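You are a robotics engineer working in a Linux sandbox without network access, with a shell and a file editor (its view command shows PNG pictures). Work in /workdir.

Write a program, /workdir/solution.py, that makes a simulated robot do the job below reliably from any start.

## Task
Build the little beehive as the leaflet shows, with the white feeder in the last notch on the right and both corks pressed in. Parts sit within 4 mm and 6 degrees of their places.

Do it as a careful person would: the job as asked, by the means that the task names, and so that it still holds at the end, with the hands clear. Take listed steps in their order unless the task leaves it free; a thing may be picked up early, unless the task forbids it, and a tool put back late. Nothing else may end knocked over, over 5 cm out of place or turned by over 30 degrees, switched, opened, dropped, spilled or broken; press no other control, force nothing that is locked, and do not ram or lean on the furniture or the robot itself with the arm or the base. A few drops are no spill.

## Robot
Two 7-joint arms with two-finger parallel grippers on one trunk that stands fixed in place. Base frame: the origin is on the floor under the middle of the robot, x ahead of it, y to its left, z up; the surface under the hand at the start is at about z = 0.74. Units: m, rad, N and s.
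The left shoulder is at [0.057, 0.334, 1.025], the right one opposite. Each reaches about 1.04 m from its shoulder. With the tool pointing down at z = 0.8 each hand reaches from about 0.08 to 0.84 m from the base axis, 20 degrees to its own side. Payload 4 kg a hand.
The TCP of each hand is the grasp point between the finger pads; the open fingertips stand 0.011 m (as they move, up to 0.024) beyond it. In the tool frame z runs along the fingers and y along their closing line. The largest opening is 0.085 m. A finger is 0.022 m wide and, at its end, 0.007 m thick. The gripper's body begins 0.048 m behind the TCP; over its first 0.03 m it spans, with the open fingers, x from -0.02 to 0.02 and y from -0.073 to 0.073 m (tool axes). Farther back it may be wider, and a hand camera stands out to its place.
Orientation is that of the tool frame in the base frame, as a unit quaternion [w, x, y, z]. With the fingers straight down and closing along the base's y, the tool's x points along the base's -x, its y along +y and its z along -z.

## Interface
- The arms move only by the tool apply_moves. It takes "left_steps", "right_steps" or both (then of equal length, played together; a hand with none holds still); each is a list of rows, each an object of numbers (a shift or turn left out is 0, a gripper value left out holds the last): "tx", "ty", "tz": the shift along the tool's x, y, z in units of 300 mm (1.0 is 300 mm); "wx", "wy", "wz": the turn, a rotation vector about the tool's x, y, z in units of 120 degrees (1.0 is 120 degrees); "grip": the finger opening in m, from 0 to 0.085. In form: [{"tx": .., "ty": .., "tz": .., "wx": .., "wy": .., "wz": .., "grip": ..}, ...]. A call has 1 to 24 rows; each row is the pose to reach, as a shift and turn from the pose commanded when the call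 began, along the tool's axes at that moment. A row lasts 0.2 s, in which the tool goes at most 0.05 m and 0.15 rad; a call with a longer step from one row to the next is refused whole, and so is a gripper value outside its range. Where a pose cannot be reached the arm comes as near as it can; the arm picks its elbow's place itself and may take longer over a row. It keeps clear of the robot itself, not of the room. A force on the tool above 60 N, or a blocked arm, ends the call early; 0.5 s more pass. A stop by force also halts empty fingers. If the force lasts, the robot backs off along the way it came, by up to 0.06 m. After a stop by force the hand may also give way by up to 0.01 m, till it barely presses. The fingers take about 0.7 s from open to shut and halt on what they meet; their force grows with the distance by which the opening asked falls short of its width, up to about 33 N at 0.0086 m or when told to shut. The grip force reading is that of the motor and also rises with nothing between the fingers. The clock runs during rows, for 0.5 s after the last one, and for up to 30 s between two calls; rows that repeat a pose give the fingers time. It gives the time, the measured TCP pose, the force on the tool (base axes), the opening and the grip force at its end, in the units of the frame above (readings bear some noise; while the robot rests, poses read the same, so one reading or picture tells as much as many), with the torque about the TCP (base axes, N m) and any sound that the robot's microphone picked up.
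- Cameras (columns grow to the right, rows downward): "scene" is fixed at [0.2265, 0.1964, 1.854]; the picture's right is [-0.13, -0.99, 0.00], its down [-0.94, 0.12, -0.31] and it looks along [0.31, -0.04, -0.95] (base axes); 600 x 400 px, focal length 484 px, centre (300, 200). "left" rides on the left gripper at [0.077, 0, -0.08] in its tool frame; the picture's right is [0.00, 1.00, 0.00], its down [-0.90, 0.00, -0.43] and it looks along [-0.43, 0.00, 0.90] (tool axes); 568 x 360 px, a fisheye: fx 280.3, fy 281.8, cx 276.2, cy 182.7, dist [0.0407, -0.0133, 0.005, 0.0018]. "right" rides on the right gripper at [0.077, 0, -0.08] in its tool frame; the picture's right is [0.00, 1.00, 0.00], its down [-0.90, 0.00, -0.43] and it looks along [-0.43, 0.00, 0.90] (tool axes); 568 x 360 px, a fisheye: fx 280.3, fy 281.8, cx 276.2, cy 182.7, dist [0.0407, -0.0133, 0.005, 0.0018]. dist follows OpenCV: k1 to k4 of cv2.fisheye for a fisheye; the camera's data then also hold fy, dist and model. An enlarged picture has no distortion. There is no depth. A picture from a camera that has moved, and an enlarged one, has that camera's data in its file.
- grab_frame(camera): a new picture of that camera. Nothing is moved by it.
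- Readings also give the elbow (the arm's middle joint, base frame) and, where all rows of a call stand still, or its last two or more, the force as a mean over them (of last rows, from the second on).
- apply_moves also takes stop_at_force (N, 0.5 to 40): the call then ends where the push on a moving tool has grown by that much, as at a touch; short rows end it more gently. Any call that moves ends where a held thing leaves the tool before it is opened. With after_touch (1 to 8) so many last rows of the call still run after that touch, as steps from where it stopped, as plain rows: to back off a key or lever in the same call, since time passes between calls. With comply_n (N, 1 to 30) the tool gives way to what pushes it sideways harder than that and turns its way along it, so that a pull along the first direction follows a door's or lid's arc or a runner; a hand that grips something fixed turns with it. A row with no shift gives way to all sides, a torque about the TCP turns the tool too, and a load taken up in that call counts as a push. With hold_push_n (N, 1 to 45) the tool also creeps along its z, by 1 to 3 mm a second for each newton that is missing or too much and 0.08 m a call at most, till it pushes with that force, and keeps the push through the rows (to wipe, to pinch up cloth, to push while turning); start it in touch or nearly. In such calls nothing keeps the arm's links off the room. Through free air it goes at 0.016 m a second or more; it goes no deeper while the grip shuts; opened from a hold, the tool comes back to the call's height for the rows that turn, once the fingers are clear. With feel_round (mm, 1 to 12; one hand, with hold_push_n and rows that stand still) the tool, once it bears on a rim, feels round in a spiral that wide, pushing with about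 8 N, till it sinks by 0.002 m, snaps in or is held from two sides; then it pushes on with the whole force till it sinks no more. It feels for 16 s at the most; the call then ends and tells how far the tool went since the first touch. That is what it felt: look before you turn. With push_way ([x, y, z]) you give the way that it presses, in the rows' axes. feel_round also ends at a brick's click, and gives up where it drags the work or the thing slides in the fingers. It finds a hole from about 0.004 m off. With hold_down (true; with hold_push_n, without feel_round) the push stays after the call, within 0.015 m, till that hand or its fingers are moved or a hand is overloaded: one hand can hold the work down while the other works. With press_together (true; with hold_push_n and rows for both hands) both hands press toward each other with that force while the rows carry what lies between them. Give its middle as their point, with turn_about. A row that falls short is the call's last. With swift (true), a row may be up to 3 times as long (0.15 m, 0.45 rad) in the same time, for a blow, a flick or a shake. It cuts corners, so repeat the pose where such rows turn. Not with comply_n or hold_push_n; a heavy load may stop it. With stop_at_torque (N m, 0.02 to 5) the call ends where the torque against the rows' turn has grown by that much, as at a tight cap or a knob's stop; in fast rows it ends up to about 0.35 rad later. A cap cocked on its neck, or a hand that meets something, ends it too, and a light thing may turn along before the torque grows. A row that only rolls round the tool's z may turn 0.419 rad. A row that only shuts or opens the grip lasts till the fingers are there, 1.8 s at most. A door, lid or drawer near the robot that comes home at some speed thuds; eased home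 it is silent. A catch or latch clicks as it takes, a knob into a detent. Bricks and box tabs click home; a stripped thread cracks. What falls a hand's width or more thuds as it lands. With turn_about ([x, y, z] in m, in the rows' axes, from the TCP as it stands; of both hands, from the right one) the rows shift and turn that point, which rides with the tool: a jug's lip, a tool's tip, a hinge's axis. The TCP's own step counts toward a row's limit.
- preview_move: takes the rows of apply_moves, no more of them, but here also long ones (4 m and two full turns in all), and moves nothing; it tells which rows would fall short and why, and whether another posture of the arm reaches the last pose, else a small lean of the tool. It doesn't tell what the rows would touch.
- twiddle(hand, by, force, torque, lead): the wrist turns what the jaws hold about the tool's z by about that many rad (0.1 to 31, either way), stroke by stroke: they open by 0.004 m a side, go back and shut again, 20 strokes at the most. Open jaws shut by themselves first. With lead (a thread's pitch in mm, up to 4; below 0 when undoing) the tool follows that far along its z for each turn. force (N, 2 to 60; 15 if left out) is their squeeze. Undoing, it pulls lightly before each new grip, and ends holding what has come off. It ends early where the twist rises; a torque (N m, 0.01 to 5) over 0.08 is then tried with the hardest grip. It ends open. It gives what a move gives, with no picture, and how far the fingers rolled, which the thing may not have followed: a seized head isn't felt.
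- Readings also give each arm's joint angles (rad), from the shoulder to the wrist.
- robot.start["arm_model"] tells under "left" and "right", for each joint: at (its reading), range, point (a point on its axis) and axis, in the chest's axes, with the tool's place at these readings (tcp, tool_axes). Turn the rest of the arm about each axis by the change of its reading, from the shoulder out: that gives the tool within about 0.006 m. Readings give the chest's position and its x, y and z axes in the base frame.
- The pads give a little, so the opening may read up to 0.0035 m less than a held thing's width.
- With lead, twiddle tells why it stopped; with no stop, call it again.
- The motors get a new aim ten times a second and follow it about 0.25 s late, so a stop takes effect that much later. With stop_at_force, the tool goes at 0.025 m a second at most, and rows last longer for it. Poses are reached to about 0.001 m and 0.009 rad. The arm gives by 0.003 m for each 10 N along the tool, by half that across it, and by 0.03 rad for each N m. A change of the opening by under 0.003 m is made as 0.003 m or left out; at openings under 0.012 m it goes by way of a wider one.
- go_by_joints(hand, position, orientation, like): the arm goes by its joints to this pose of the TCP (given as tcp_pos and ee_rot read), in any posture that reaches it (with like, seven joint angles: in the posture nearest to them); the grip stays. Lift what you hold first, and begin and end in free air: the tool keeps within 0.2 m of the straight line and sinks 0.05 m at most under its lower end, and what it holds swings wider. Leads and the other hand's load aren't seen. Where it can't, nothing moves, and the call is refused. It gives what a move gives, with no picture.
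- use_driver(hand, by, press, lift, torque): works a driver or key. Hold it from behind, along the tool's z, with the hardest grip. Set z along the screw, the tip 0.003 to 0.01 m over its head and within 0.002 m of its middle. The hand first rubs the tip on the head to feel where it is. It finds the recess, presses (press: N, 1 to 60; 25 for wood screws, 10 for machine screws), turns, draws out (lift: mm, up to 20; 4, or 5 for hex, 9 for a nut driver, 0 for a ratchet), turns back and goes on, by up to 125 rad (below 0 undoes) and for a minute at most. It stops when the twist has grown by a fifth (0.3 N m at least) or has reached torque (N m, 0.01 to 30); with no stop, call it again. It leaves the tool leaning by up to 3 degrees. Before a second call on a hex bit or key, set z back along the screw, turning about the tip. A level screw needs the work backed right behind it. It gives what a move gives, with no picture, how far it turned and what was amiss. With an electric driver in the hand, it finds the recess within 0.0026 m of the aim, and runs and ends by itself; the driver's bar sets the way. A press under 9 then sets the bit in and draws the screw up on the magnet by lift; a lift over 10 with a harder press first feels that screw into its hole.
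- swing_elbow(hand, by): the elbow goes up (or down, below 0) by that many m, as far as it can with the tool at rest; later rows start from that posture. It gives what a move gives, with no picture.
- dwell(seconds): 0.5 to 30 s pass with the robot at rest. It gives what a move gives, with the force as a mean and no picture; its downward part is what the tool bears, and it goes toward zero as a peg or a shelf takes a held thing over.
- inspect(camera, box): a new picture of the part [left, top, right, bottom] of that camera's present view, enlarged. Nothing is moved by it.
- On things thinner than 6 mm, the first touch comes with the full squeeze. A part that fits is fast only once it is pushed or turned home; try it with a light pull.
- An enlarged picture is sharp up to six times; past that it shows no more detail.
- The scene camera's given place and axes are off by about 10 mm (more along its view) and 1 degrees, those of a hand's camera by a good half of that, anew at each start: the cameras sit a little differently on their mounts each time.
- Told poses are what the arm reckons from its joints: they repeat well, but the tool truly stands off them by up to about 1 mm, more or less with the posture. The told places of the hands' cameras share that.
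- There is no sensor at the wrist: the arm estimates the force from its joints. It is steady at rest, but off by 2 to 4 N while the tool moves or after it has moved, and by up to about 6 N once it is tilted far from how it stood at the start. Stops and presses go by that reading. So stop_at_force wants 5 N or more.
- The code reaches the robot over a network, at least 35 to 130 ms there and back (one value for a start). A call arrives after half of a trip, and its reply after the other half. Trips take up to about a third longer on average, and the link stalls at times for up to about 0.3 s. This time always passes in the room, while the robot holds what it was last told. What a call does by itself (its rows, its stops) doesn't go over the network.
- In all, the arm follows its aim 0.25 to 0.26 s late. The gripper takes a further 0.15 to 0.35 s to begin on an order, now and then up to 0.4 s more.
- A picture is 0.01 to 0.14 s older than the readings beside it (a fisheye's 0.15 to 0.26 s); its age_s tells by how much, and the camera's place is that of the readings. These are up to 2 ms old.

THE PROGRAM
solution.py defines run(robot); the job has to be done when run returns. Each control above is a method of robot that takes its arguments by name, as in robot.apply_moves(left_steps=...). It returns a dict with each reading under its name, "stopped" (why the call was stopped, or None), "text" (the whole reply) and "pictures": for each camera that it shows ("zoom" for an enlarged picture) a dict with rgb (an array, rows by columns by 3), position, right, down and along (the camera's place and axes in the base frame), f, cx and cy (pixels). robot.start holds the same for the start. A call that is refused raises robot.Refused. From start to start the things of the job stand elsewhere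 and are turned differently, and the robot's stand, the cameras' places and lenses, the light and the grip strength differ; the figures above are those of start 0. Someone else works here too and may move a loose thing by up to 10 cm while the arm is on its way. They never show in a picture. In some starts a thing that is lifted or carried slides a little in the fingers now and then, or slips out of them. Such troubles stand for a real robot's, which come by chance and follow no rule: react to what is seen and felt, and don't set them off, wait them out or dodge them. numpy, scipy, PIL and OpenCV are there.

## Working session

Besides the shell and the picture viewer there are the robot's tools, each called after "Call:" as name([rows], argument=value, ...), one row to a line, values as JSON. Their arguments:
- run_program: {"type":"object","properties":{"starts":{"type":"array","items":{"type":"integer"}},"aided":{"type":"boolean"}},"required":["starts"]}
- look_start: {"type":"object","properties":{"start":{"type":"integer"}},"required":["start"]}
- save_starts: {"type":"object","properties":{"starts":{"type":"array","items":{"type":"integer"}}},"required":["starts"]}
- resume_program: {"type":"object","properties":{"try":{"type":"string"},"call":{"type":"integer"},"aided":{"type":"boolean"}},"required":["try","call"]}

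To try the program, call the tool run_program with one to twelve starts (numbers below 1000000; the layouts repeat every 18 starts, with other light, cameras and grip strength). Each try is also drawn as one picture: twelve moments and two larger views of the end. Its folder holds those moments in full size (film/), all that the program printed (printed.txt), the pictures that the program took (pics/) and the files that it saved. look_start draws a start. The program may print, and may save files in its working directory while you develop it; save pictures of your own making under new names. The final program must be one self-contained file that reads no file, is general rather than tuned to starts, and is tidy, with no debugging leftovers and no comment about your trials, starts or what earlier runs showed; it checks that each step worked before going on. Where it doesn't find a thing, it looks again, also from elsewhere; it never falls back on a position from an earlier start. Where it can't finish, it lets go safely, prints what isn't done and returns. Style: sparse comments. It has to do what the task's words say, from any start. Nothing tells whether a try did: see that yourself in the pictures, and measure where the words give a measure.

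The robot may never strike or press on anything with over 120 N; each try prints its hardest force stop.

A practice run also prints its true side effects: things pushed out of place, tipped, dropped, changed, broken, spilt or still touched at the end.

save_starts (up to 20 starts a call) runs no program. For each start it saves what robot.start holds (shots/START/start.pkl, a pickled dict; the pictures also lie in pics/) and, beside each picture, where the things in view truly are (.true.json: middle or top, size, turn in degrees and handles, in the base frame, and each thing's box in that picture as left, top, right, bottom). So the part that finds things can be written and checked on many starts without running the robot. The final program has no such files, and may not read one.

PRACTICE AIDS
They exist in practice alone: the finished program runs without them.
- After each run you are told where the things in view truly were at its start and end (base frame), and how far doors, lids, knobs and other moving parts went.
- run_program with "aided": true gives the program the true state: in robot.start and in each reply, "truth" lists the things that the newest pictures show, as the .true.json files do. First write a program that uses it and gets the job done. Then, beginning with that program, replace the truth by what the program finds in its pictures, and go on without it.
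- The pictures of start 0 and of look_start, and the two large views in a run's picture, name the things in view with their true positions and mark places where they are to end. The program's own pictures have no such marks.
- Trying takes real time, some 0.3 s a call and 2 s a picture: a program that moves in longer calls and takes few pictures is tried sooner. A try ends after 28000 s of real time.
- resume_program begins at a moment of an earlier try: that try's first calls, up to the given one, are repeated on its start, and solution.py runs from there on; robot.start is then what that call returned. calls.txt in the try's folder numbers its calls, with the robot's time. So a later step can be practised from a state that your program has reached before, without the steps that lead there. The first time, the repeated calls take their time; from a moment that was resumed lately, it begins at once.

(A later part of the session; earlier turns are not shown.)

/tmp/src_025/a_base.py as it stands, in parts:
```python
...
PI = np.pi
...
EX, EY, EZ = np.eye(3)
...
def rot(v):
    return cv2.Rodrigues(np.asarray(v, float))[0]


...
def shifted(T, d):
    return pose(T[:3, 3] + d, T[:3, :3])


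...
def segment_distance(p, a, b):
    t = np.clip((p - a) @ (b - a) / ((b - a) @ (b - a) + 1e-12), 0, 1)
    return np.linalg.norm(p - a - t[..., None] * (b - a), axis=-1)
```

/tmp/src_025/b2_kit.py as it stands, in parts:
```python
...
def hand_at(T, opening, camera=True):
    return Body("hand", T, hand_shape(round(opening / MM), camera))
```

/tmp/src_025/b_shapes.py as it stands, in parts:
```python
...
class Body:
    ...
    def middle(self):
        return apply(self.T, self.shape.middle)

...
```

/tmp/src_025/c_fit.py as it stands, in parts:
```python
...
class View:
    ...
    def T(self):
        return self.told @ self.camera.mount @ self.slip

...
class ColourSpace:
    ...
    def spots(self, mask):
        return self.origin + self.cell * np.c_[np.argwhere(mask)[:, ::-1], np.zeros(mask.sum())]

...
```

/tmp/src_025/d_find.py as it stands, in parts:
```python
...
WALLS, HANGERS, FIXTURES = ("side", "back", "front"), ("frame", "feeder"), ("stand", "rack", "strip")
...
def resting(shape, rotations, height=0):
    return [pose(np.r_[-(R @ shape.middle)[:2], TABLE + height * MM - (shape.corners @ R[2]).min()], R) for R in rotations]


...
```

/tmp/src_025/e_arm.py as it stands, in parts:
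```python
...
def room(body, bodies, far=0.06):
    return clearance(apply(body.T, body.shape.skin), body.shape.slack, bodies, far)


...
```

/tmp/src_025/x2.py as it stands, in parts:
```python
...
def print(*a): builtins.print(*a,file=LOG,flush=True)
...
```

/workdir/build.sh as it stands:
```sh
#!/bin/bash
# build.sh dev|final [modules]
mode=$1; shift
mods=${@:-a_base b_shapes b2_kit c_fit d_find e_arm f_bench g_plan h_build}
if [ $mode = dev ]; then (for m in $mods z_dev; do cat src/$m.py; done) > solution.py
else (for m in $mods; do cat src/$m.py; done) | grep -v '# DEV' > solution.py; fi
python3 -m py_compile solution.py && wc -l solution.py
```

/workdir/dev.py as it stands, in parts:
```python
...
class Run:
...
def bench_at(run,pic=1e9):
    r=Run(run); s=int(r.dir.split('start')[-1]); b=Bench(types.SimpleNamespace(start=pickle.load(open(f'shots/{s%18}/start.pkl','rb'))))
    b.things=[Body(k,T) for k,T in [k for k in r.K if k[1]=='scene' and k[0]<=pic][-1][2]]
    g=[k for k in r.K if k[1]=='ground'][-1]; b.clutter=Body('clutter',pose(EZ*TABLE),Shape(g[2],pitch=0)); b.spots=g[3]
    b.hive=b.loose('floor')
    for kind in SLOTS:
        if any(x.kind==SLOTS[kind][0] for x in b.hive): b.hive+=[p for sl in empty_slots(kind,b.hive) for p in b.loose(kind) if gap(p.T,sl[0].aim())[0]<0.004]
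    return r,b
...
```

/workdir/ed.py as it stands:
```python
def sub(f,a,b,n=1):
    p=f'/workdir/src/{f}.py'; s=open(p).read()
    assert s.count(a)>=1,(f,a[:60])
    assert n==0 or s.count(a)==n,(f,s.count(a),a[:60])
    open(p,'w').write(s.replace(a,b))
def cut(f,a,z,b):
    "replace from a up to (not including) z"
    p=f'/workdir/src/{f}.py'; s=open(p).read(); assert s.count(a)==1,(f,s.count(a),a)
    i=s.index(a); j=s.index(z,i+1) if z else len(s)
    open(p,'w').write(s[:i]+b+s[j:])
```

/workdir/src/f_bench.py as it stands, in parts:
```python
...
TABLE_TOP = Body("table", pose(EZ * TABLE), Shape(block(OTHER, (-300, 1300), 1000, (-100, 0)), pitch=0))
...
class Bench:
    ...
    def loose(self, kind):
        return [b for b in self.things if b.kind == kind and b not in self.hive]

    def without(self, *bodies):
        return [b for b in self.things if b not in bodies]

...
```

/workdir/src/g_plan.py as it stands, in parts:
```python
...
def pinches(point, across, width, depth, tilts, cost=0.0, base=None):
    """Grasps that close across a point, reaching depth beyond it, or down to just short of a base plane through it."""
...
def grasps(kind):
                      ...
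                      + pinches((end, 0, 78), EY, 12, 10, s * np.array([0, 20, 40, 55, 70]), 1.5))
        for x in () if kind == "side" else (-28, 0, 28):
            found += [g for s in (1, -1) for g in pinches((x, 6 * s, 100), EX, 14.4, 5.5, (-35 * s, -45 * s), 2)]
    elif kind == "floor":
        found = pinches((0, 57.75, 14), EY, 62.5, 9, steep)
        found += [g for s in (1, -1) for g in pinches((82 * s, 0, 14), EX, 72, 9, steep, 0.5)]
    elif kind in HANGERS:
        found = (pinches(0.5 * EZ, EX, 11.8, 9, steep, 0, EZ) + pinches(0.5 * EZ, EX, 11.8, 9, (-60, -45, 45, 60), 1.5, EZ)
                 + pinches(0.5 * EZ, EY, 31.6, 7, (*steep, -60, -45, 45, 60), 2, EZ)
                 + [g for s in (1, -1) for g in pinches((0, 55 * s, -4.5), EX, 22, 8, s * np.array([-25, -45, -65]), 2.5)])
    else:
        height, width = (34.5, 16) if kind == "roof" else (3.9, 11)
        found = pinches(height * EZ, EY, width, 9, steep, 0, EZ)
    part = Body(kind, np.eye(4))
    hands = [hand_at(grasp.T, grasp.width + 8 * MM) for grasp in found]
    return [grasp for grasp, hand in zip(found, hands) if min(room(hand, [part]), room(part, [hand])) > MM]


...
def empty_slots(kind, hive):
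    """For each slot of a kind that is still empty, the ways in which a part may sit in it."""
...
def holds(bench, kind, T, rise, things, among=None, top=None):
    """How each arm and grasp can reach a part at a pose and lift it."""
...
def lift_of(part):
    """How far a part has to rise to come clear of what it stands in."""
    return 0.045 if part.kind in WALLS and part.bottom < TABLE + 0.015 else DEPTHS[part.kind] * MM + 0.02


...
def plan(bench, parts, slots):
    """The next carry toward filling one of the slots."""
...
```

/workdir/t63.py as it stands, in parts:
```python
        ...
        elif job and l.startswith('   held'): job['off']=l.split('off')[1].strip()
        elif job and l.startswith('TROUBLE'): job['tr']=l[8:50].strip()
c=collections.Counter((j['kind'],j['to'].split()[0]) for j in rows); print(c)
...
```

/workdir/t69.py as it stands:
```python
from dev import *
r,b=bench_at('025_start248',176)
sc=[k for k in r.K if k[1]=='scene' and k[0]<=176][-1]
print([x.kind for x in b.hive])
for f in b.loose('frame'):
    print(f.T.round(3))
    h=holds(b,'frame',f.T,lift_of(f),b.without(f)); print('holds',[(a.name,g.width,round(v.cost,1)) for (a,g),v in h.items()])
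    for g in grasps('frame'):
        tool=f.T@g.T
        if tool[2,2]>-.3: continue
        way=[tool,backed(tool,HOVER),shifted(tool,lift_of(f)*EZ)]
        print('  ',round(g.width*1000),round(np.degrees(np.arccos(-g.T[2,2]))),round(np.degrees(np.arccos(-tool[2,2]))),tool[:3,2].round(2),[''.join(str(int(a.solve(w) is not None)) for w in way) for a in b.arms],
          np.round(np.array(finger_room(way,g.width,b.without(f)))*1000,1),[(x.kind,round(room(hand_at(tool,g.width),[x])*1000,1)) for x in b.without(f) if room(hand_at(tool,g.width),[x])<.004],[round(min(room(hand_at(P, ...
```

View /workdir/v/m.png

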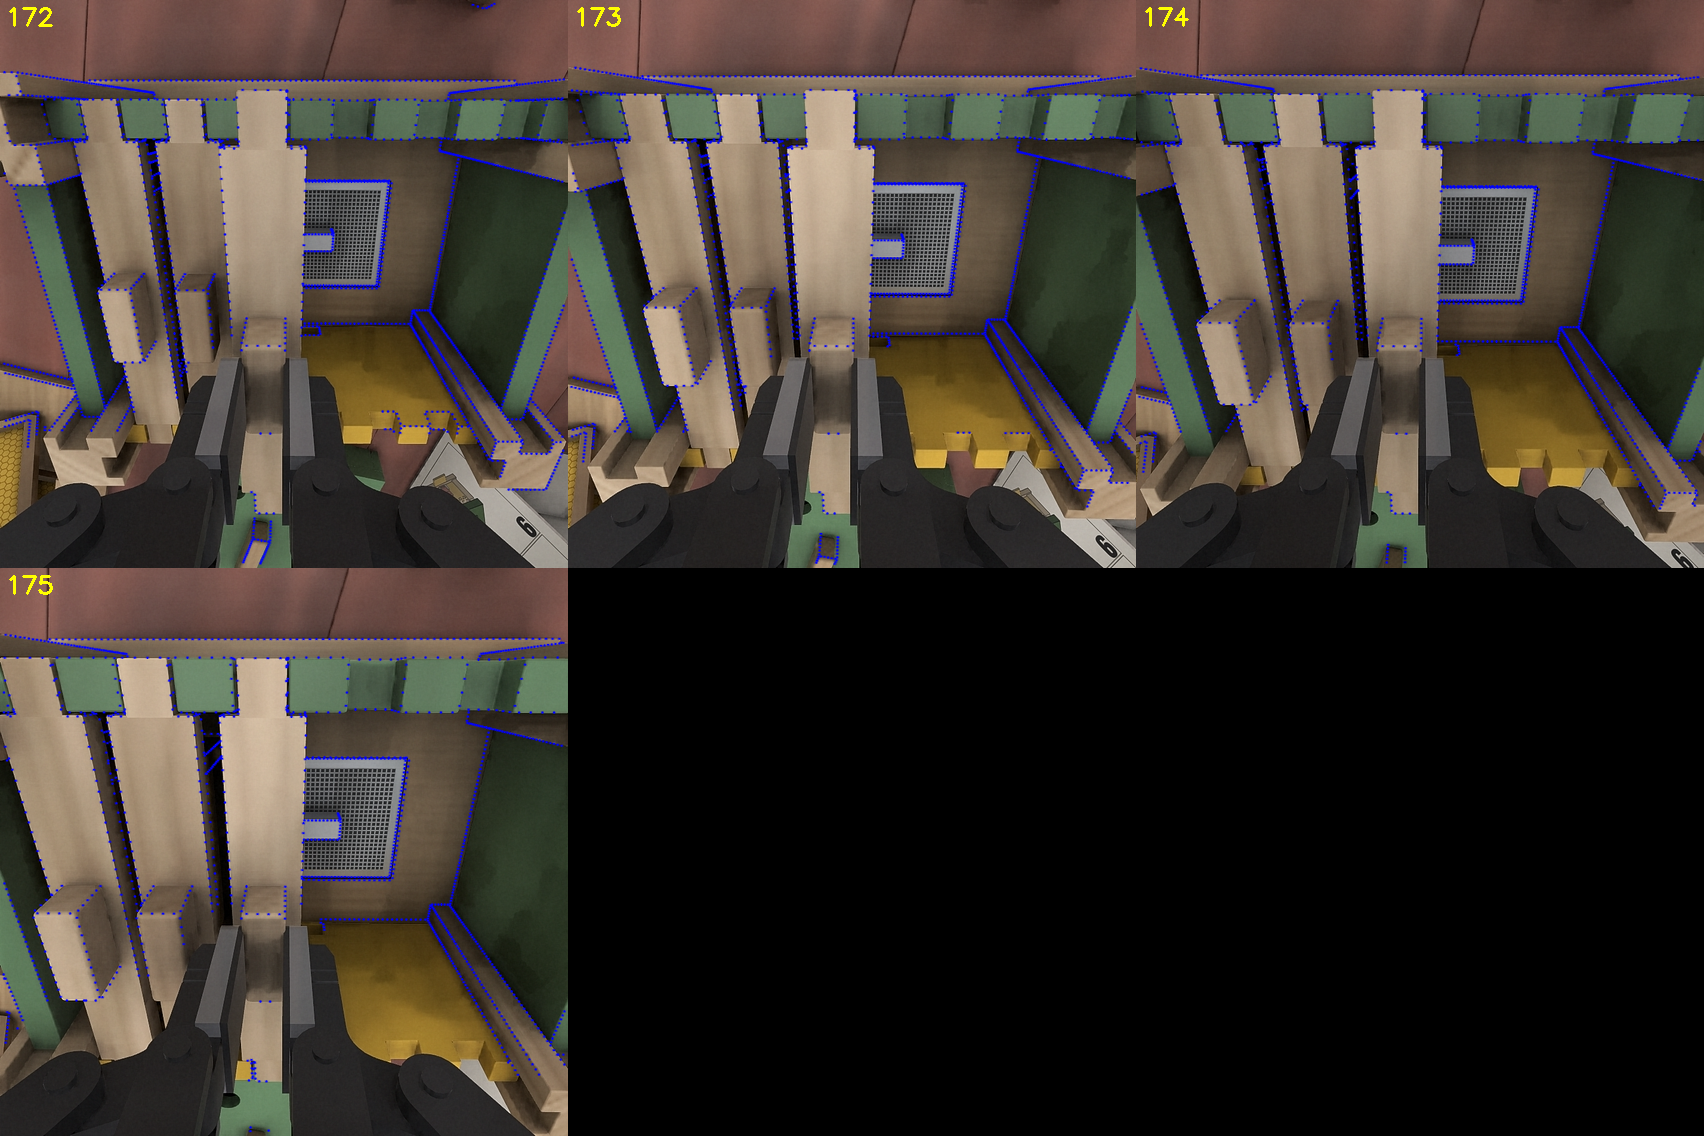

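```bash
cd /workdir; for d in runs/02[45]_*; do grep -n -B4 'slipped out' $d/log.txt | grep -E '#[0-9]+ [0-9]+s|TROUBLE' | cut -c1-110 | sed "s|^|${d:5} |" | tail -12; done | awk '{$2=""; print}' | cut -c1-130 | tail -70
```

```text
024_start224  #728 1202s/1982 r move stop_at_f=7.0 [569.1 1.1 941.8] F [ 0.3 -0.2 -0.2] o 0.016
024_start224  #730 1204s/1989 r move stop_at_f=7.0 [569.3 1. 939.1] F [-1.2 -0.2 -1.3] o 0.0 STOP stopped in row
024_start224  the roof slipped out
024_start228  #221 432s/771 r move stop_at_f=7.0 [388.5 321.4 861.6] F [-0.2 0.6 -0.3] o 0.0539
024_start228  #222 433s/772 r grip 0.000 [388.4 321.4 861.5] F [0.4 0.6 0. ] o 0.0301
024_start228  #223 435s/774 r move stop_at_f=12 [388.6 321.3 896.2] F [-0.7 -0.5 -3.6] o 0.0301
024_start228  #224 437s/775 r move [ 376.9 299.3 1028. ] F [-0.3 1.5 -0.8] o 0.0 STOP stopped in row 4 (right hand)
024_start228  a part slipped out
025_start236  #194 378s/625 l move stop_at_f=12 [658.7 455.7 895.5] F [-0.2 -0.8 -1. ] o 0.03
025_start236  #195 381s/629 l move [ 658.9 455.4 1055.1] F [ 1. 0.3 -2.2] o 0.03
025_start236  #196 381s/630 l jgo [ 658.7 455.6 1056.4] F [ 0.3 -0.7 -0.4] o 0.0 q [-0.21 0.8 -0. 0.62 -0. 1
025_start236  a part slipped out
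025_start241  #61 154s/305 r move stop_at_f=12 [376.9 97.4 798.7] F [ 1. -1.2 0.3] o 0.0121
025_start241  #62 156s/308 r move [377.1 97.7 959.3] F [1. 0.1 0.5] o 0.0 STOP stopped in row 4 (right hand): the he
025_start241  a part slipped out
025_start241  #569 965s/1438 l move stop_at_f=7.0 [ 398.1 -230.3 865.1] F [-0.2 -0.3 1.7] o 0.0281
025_start241  #570 966s/1439 l grip 0.000 [ 398. -230. 866.1] F [-0.2 0.3 0.7] o 0.0121
025_start241  #571 971s/1442 l move stop_at_f=12 [ 397.9 -230.2 979.8] F [0.7 0.4 0.6] o 0.0 STOP stopped in row 24
025_start241  a part slipped out
025_start241  #658 1126s/1616 r move stop_at_f=7.0 [ 398.6 -310.6 876.8] F [0.1 0.8 1.9] o 0.0356
025_start241  #659 1128s/1617 r move stop_at_f=7.0 [ 398.3 -310.7 864.7] F [-0.7 -0.1 1. ] o 0.0356
025_start241  #660 1130s/1618 r grip 0.000 [ 398.7 -310.9 864.6] F [-0.2 -0.3 1.2] o 0.0121
025_start241  #661 1131s/1619 r move stop_at_f=12 [ 398.7 -310.9 888. ] F [-0.4 0.5 1.4] o 0.0 STOP stopped in ro
025_start241  a part slipped out
025_start244  #541 958s/1346 r move stop_at_f=7.0 [ 462.2 -258.1 876.8] F [ 0. 3.4 -0.1] o 0.0285
025_start244  #542 960s/1348 r move stop_at_f=7.0 [ 464.8 -257.9 864.9] F [ 1. 0.5 -1.8] o 0.0285
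025_start244  #543 961s/1349 r grip 0.000 [ 464.7 -258. 864.8] F [ 0.9 0.4 -1.8] o 0.012
025_start244  #544 963s/1350 r move stop_at_f=12 [ 464.9 -257.7 897.2] F [ 0.1 0.7 -0.9] o 0.0 STOP stopped in row
025_start244  a part slipped out
025_start244  #626 1100s/1515 r move stop_at_f=7.0 [ 463.4 -298.6 874.5] F [-0.9 2.8 0.4] o 0.0357
025_start244  #627 1102s/1516 r move stop_at_f=7.0 [ 464. -298.4 863.4] F [-0.3 1.5 -0.1] o 0.0357
025_start244  #628 1103s/1517 r grip 0.000 [ 464. -298.5 863.4] F [-0.4 1.5 0. ] o 0.012
025_start244  #629 1105s/1519 r move stop_at_f=12 [ 463.8 -297.9 895.9] F [-1.2 0.9 -0.6] o 0.0 STOP stopped in row
025_start244  a part slipped out
025_start245  #565 987s/1423 r move stop_at_f=7.0 [ 376.8 -271. 875.9] F [0. 0.6 1.5] o 0.0273
025_start245  #566 989s/1424 r move stop_at_f=7.0 [ 376.6 -270.7 864.1] F [-1.6 0.8 0.9] o 0.0273
025_start245  #567 990s/1425 r grip 0.000 [ 376.8 -270.9 864.2] F [-1. 0.5 1.5] o 0.0121
025_start245  #568 992s/1426 r move stop_at_f=12 [ 376.7 -270.5 886.2] F [ 0.2 0. -1.3] o 0.0 STOP stopped in row
025_start245  a part slipped out
025_start248  #460 782s/1227 l grip 0.000 [ 360.4 -122.1 863.4] F [-1.5 -1.1 0.6] o 0.012
025_start248  #461 787s/1232 l move stop_at_f=12 [ 360.7 -121.5 983.8] F [-2.3 0.3 -1. ] o 0.012
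025_start248  #462 788s/1234 l move [ 360.8 -121.5 1018.4] F [-0.3 -0.9 -0.8] o 0.012
025_start248  #463 790s/1235 l jgo [ 403.6 -76.2 1035.3] F [0.7 2.1 0.1] o 0.0 q [ 0.88 0.55 0.01 1.14 0. 1.4
025_start248  a part slipped out
025_start248  #521 907s/1355 l move stop_at_f=7.0 [ 359.7 -202.6 875.1] F [-0.7 0.5 0.7] o 0.016
025_start248  #522 908s/1356 l move stop_at_f=7.0 [ 359.3 -202.2 863.7] F [-0.8 -0.3 0.6] o 0.016
025_start248  #523 910s/1357 l grip 0.000 [ 360. -202.9 863.9] F [-0.7 0.4 0.2] o 0.012
025_start248  #524 912s/1358 l move stop_at_f=12 [ 359.7 -202.8 900.4] F [-2.8 -0.5 -1. ] o 0.0 STOP stopped in row
025_start248  a part slipped out
025_start251  #582 1028s/1418 r move stop_at_f=12 [ 450.5 -323.3 986.4] F [-0.9 -1.3 -3.1] o 0.0121
025_start251  #583 1029s/1420 r move [ 451. -323.4 1022.1] F [ 0.7 -0.7 -1.4] o 0.0101
025_start251  #584 1030s/1420 r jgo [ 451.1 -323.4 1022. ] F [ 1.2 -1.1 -2.1] o 0.0 q [ 0.06 0.05 0.04 1.92 0.01
025_start251  a part slipped out
025_start251  #633 1111s/1519 r move stop_at_f=12 [ 451.2 -364.2 986.3] F [ 0.4 -1.7 -2.7] o 0.0121
025_start251  #634 1112s/1520 r move [ 451. -364.1 1021.1] F [ 1.9 0. -3. ] o 0.0121
025_start251  #635 1113s/1521 r jgo [ 499.8 -336.5 1035.1] F [ 0.9 -2.4 -3.3] o 0.0 q [-0.03 0.16 -0. 1.76 -0.01
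025_start251  a part slipped out
```

```bash
cd /workdir; cat > t71.py <<'EOF'
# flat-lying parts: is there a plan?
from dev import *
import dev; dev.VERB=False
kind=sys.argv[1]
rng=np.random.default_rng(0)
for run in sys.argv[2:]:
    r=Run(run)
    pic=0
    for l in open(r.dir+'/log.txt'):
        if ' pic ' in l: pic=int(l.split()[-1])
        if l.startswith('JOB '+kind): break
    r,b=bench_at(run,pic)
    for a in b.arms: a.readings[a.name+'_joint angles']=a.rest
    f=b.loose(kind)[0]; home=f.middle; out=[]
    for k in range(400):
        axis=EY if kind in HANGERS else EX
        ang={'frame':PI/2-0.045,'screen':PI-0.43}.get(kind,PI/2)
        R=rot(EZ*rng.uniform(0,6.3))@rot(axis*ang*rng.choice([1,-1]))
        spot=b.spots[rng.integers(len(b.spots))]
        f.T=shifted(resting(f.shape,[R])[0],spot*[1,1,0])
        if room(f,b.without(f))<0.001 or segment_distance(f.middle[:2],home[:2],b.hive[0].middle[:2])>0.2: continue
        t=time.time(); h=holds(b,kind,f.T,lift_of(f),b.without(f)); j=plan(b,[f],empty_slots(kind,b.hive)[:1])
        out.append((len(h),j and (j.place.host.kind,round(j.cost,1),round(j.grasp.width*1000))))
        if len(out)==6: break
    print(run,out)
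EOF
(timeout 280 python3 -u t71.py side 025_start236 025_start248 025_start251 > /tmp/a.txt 2>&1 &); timeout 280 python3 -u t71.py frame 025_start236 025_start248 025_start251; cat /tmp/a.txt
```

```text
025_start236 [(0, None), (0, None), (0, None)]
025_start248 [(0, None), (0, None), (0, None), (0, None)]
025_start251 [(4, ('floor', 8.4, 32)), (4, ('floor', 8.2, 32)), (0, None), (0, None), (6, ('floor', 8.3, 32)), (8, ('floor', 8.2, 32))]
025_start236 [(0, None), (0, None), (0, None)]
025_start248 [(0, None), (0, None), (0, None), (0, None), (0, None), (0, None)]
025_start251 [(0, None), (0, None), (0, None), (0, None), (0, None), (0, None)]
```

```bash
cd /workdir; cat > e9.py <<'EOF'
from ed import *
cut('g_plan','''                 + pinches(0.5 * EZ, EY, 31.6, 7,''','''    else:
        height, width''','''                 + pinches(0.5 * EZ, EY, 31.6, 3, (*steep, -70, -60, -45, 45, 60, 70), 2, EZ))
        for s in (1, -1):
            found += (pinches((0, 55 * s, -4.5), EX, 22, 8, s * np.array([-25, -45, -65]), 2.5)
                      + pinches((0, 42 * s, -4.5), EX, 22, 5, s * np.array([0, -30]), 2.5))
''')
EOF
python3 e9.py; sed -i 's/b.loose(kind)\[0\]; home/b.loose(kind)[0]; why=Counter(); home/' t71.py
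python3 - <<'EOF'
s=open('/workdir/t71.py').read()
s=s.replace("        out.append(","""        if not h:
            for g in grasps(kind):
                tool=f.T@g.T
                if tool[2,2]>-.3: continue
                why[(round(g.width*1000),round(np.degrees(np.arccos(-g.T[2,2]))),*sorted({x.kind for x in [TABLE_TOP,b.clutter,*b.without(f)] if room(hand_at(tool,g.width+.004),[x])<.0004}))]+=1
        out.append(""").replace("print(run,out)","print(run,out,dict(why))")
open('/workdir/t71.py','w').write(s)
EOF
(timeout 280 python3 -u t71.py frame 025_start240 025_start241 025_start244 > /tmp/a.txt 2>&1 &); timeout 280 python3 -u t71.py frame 025_start236 025_start248 025_start251; sleep 10; cat /tmp/a.txt; timeout 100 python3 t69.py | grep holds
```

```text
025_start236 [(0, None), (0, None), (0, None)] {(32, 15, 'back', 'floor', 'front', 'gate', 'post', 'screen', 'side', 'table'): 2, (32, 30, 'back', 'floor', 'front', 'gate', 'post', 'screen', 'side', 'table'): 1, (32, 30, 'back', 'floor', 'front', 'gate', 'post', 'screen', 'side'): 1, (32, 45, 'floor', 'front', 'gate', 'post', 'screen', 'side'): 1, (32, 45, 'floor', 'front', 'gate', 'post', 'side'): 1, (32, 60, 'floor', 'front', 'gate', 'post', 'side'): 2, (32, 70, 'floor', 'front', 'post', 'side'): 2, (32, 15, 'back', 'floor', 'front', 'post', 'screen', 'side', 'table'): 2, (32, 30, 'back', 'floor', 'front', 'post', 'screen', 'side', 'table'): 1, (32, 30, 'back', 'floor', 'front', 'post', 'screen', 'side'): 1, (32, 45, 'back', 'floor', 'front', 'post', 'side'): 1, (32, 45, 'back', 'floor', 'post', 'side'): 1, (32, 60, 'back', 'floor', 'post', 'side'): 2, (32, 70, 'back', 'floor', 'post', 'side'): 1, (32, 70, 'back', 'floor', 'post'): 1, (32, 15, 'clutter', 'table'): 2, (32, 30, 'clutter', 'table'): 1, (32,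 30, 'clutter'): 1, (32, 45, 'clutter'): 2, (32, 60): 2, (32, 70): 2}
025_start248 [(0, None), (0, None), (0, None), (0, None)] {(32, 15, 'back', 'floor', 'post', 'screen', 'side', 'table'): 2, (32, 30, 'back', 'floor', 'post', 'screen', 'side', 'table'): 1, (32, 30, 'back', 'floor', 'post', 'screen', 'side'): 1, (32, 45, 'back', 'floor', 'post', 'screen', 'side'): 1, (32, 45, 'back', 'floor', 'post', 'side'): 1, (32, 60, 'back', 'post', 'side'): 2, (32, 70, 'post', 'side'): 2, (32, 30, 'clutter'): 1, (32, 30, 'clutter', 'table'): 1, (32, 15, 'clutter', 'roof', 'table'): 2, (32, 70, 'clutter'): 2, (32, 60, 'clutter'): 2, (32, 45, 'clutter'): 2, (32, 15, 'back', 'floor', 'front', 'post', 'screen', 'side', 'table'): 2, (32, 30, 'back', 'floor', 'front', 'post', 'side', 'table'): 1, (32, 30, 'back', 'floor', 'front', 'post', 'side'): 1, (32, 45, 'back', 'floor', 'front', 'post', 'side'): 1, (32, 45, 'floor', 'front', 'post', 'side'): 1, (32, 60, 'front', 'post', 'side'): 2, (32, 70, 'front', 'post', 'side'): 3, (32, 15, 'back', 'floor', 'front', 'gate', 'post', 'screen', 'side', 'table'): 2, (32, 30, 'back', 'floor', 'front', 'gate', 'post', 'screen', 'side', 'table'): 1, (32, 30, 'back', 'floor', 'front', 'gate', 'post', 'screen', 'side'): 1, (32, 45, 'floor', 'front', 'gate', 'post', 'screen', 'side'): 1, (32, 45, 'floor', 'front', 'gate', 'post', 'side'): 1, (32, 60, 'front', 'gate', 'post', 'side'): 2, (32, 70, 'front', 'gate', 'post', 'side'): 1}
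025_start251 [(8, ('floor', 7.2, 32)), (7, ('floor', 6.9, 32)), (0, None), (0, None), (11, ('floor', 7.1, 32)), (12, ('floor', 7.0, 32))] {(32, 30, 'clutter'): 1, (32, 30, 'clutter', 'table'): 1, (32, 15, 'clutter', 'table'): 2, (32, 70, 'clutter'): 2, (32, 60, 'clutter'): 2, (32, 45, 'clutter'): 2, (32, 30, 'back', 'floor', 'front', 'post', 'side'): 1, (32, 30, 'back', 'floor', 'front', 'post', 'side', 'table'): 1, (32, 15, 'back', 'floor', 'front', 'post', 'screen', 'side', 'table'): 2, (32, 70, 'front', 'post', 'side'): 2, (32, 60, 'front', 'post', 'side'): 2, (32, 45, 'floor', 'front', 'post', 'side'): 1, (32, 45, 'back', 'floor', 'front', 'post', 'side'): 1}
025_start240 [(0, None)] {(32, 30, 'back', 'floor', 'front', 'gate', 'post', 'screen', 'side'): 1, (32, 30, 'back', 'floor', 'front', 'gate', 'post', 'screen', 'side', 'table'): 1, (32, 15, 'back', 'floor', 'front', 'gate', 'post', 'screen', 'side', 'table'): 2, (32, 70, 'floor', 'front', 'post', 'side'): 2, (32, 60, 'floor', 'front', 'post', 'side'): 2, (32, 45, 'floor', 'front', 'gate', 'post', 'side'): 1, (32, 45, 'back', 'floor', 'front', 'gate', 'post', 'screen', 'side'): 1}
025_start241 [(0, None), (0, None)] {(32, 30, 'floor', 'front', 'post', 'side'): 1, (32, 30, 'floor', 'front', 'post', 'side', 'strip', 'table'): 1, (32, 15, 'floor', 'front', 'post', 'rack', 'side', 'strip', 'table'): 2, (32, 70, 'front', 'post', 'side'): 4, (32, 60, 'front', 'post', 'side'): 2, (32, 45, 'floor', 'front', 'post', 'side'): 2, (32, 15, 'back', 'clutter', 'floor', 'front', 'gate', 'post', 'screen', 'side', 'table'): 2, (32, 30, 'back', 'floor', 'front', 'gate', 'post', 'screen', 'side', 'table'): 1, (32, 30, 'back', 'floor', 'front', 'gate', 'post', 'screen', 'side'): 1, (32, 45, 'back', 'floor', 'front', 'gate', 'post',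 'screen', 'side'): 1, (32, 45, 'floor', 'front', 'gate', 'post', 'side'): 1, (32, 60, 'front', 'gate', 'post', 'side'): 2}
025_start244 [(4, ('floor', 10.8, 32))] {}
holds [('left', 0.022, 4.5), ('left', 0.022, 4.5), ('right', 0.022, 6.9), ('right', 0.022, 7.2), ('right', 0.022, 4.5), ('right', 0.022, 4.6), ('right', 0.022, 4.4), ('right', 0.022, 4.6)]
holds []
```

```bash
cd /workdir; ./build.sh dev; (timeout 400 python3 -u t15.py 5 > /tmp/a.txt 2>&1 &) ; timeout 400 python3 -u t15.py 0 2>&1 | tail -3 | cut -c1-300; sleep 5; tail -3 /tmp/a.txt | cut -c1-300
```

```text
2330 solution.py
Stopped: a cork is not pressed home. Not done: pressing the corks.
0 839 87 {}
SHORT left [0.488 0.276 0.945] [ 0.097  0.985  0.003  0.888 -0.044  2.042 -1.553]
```

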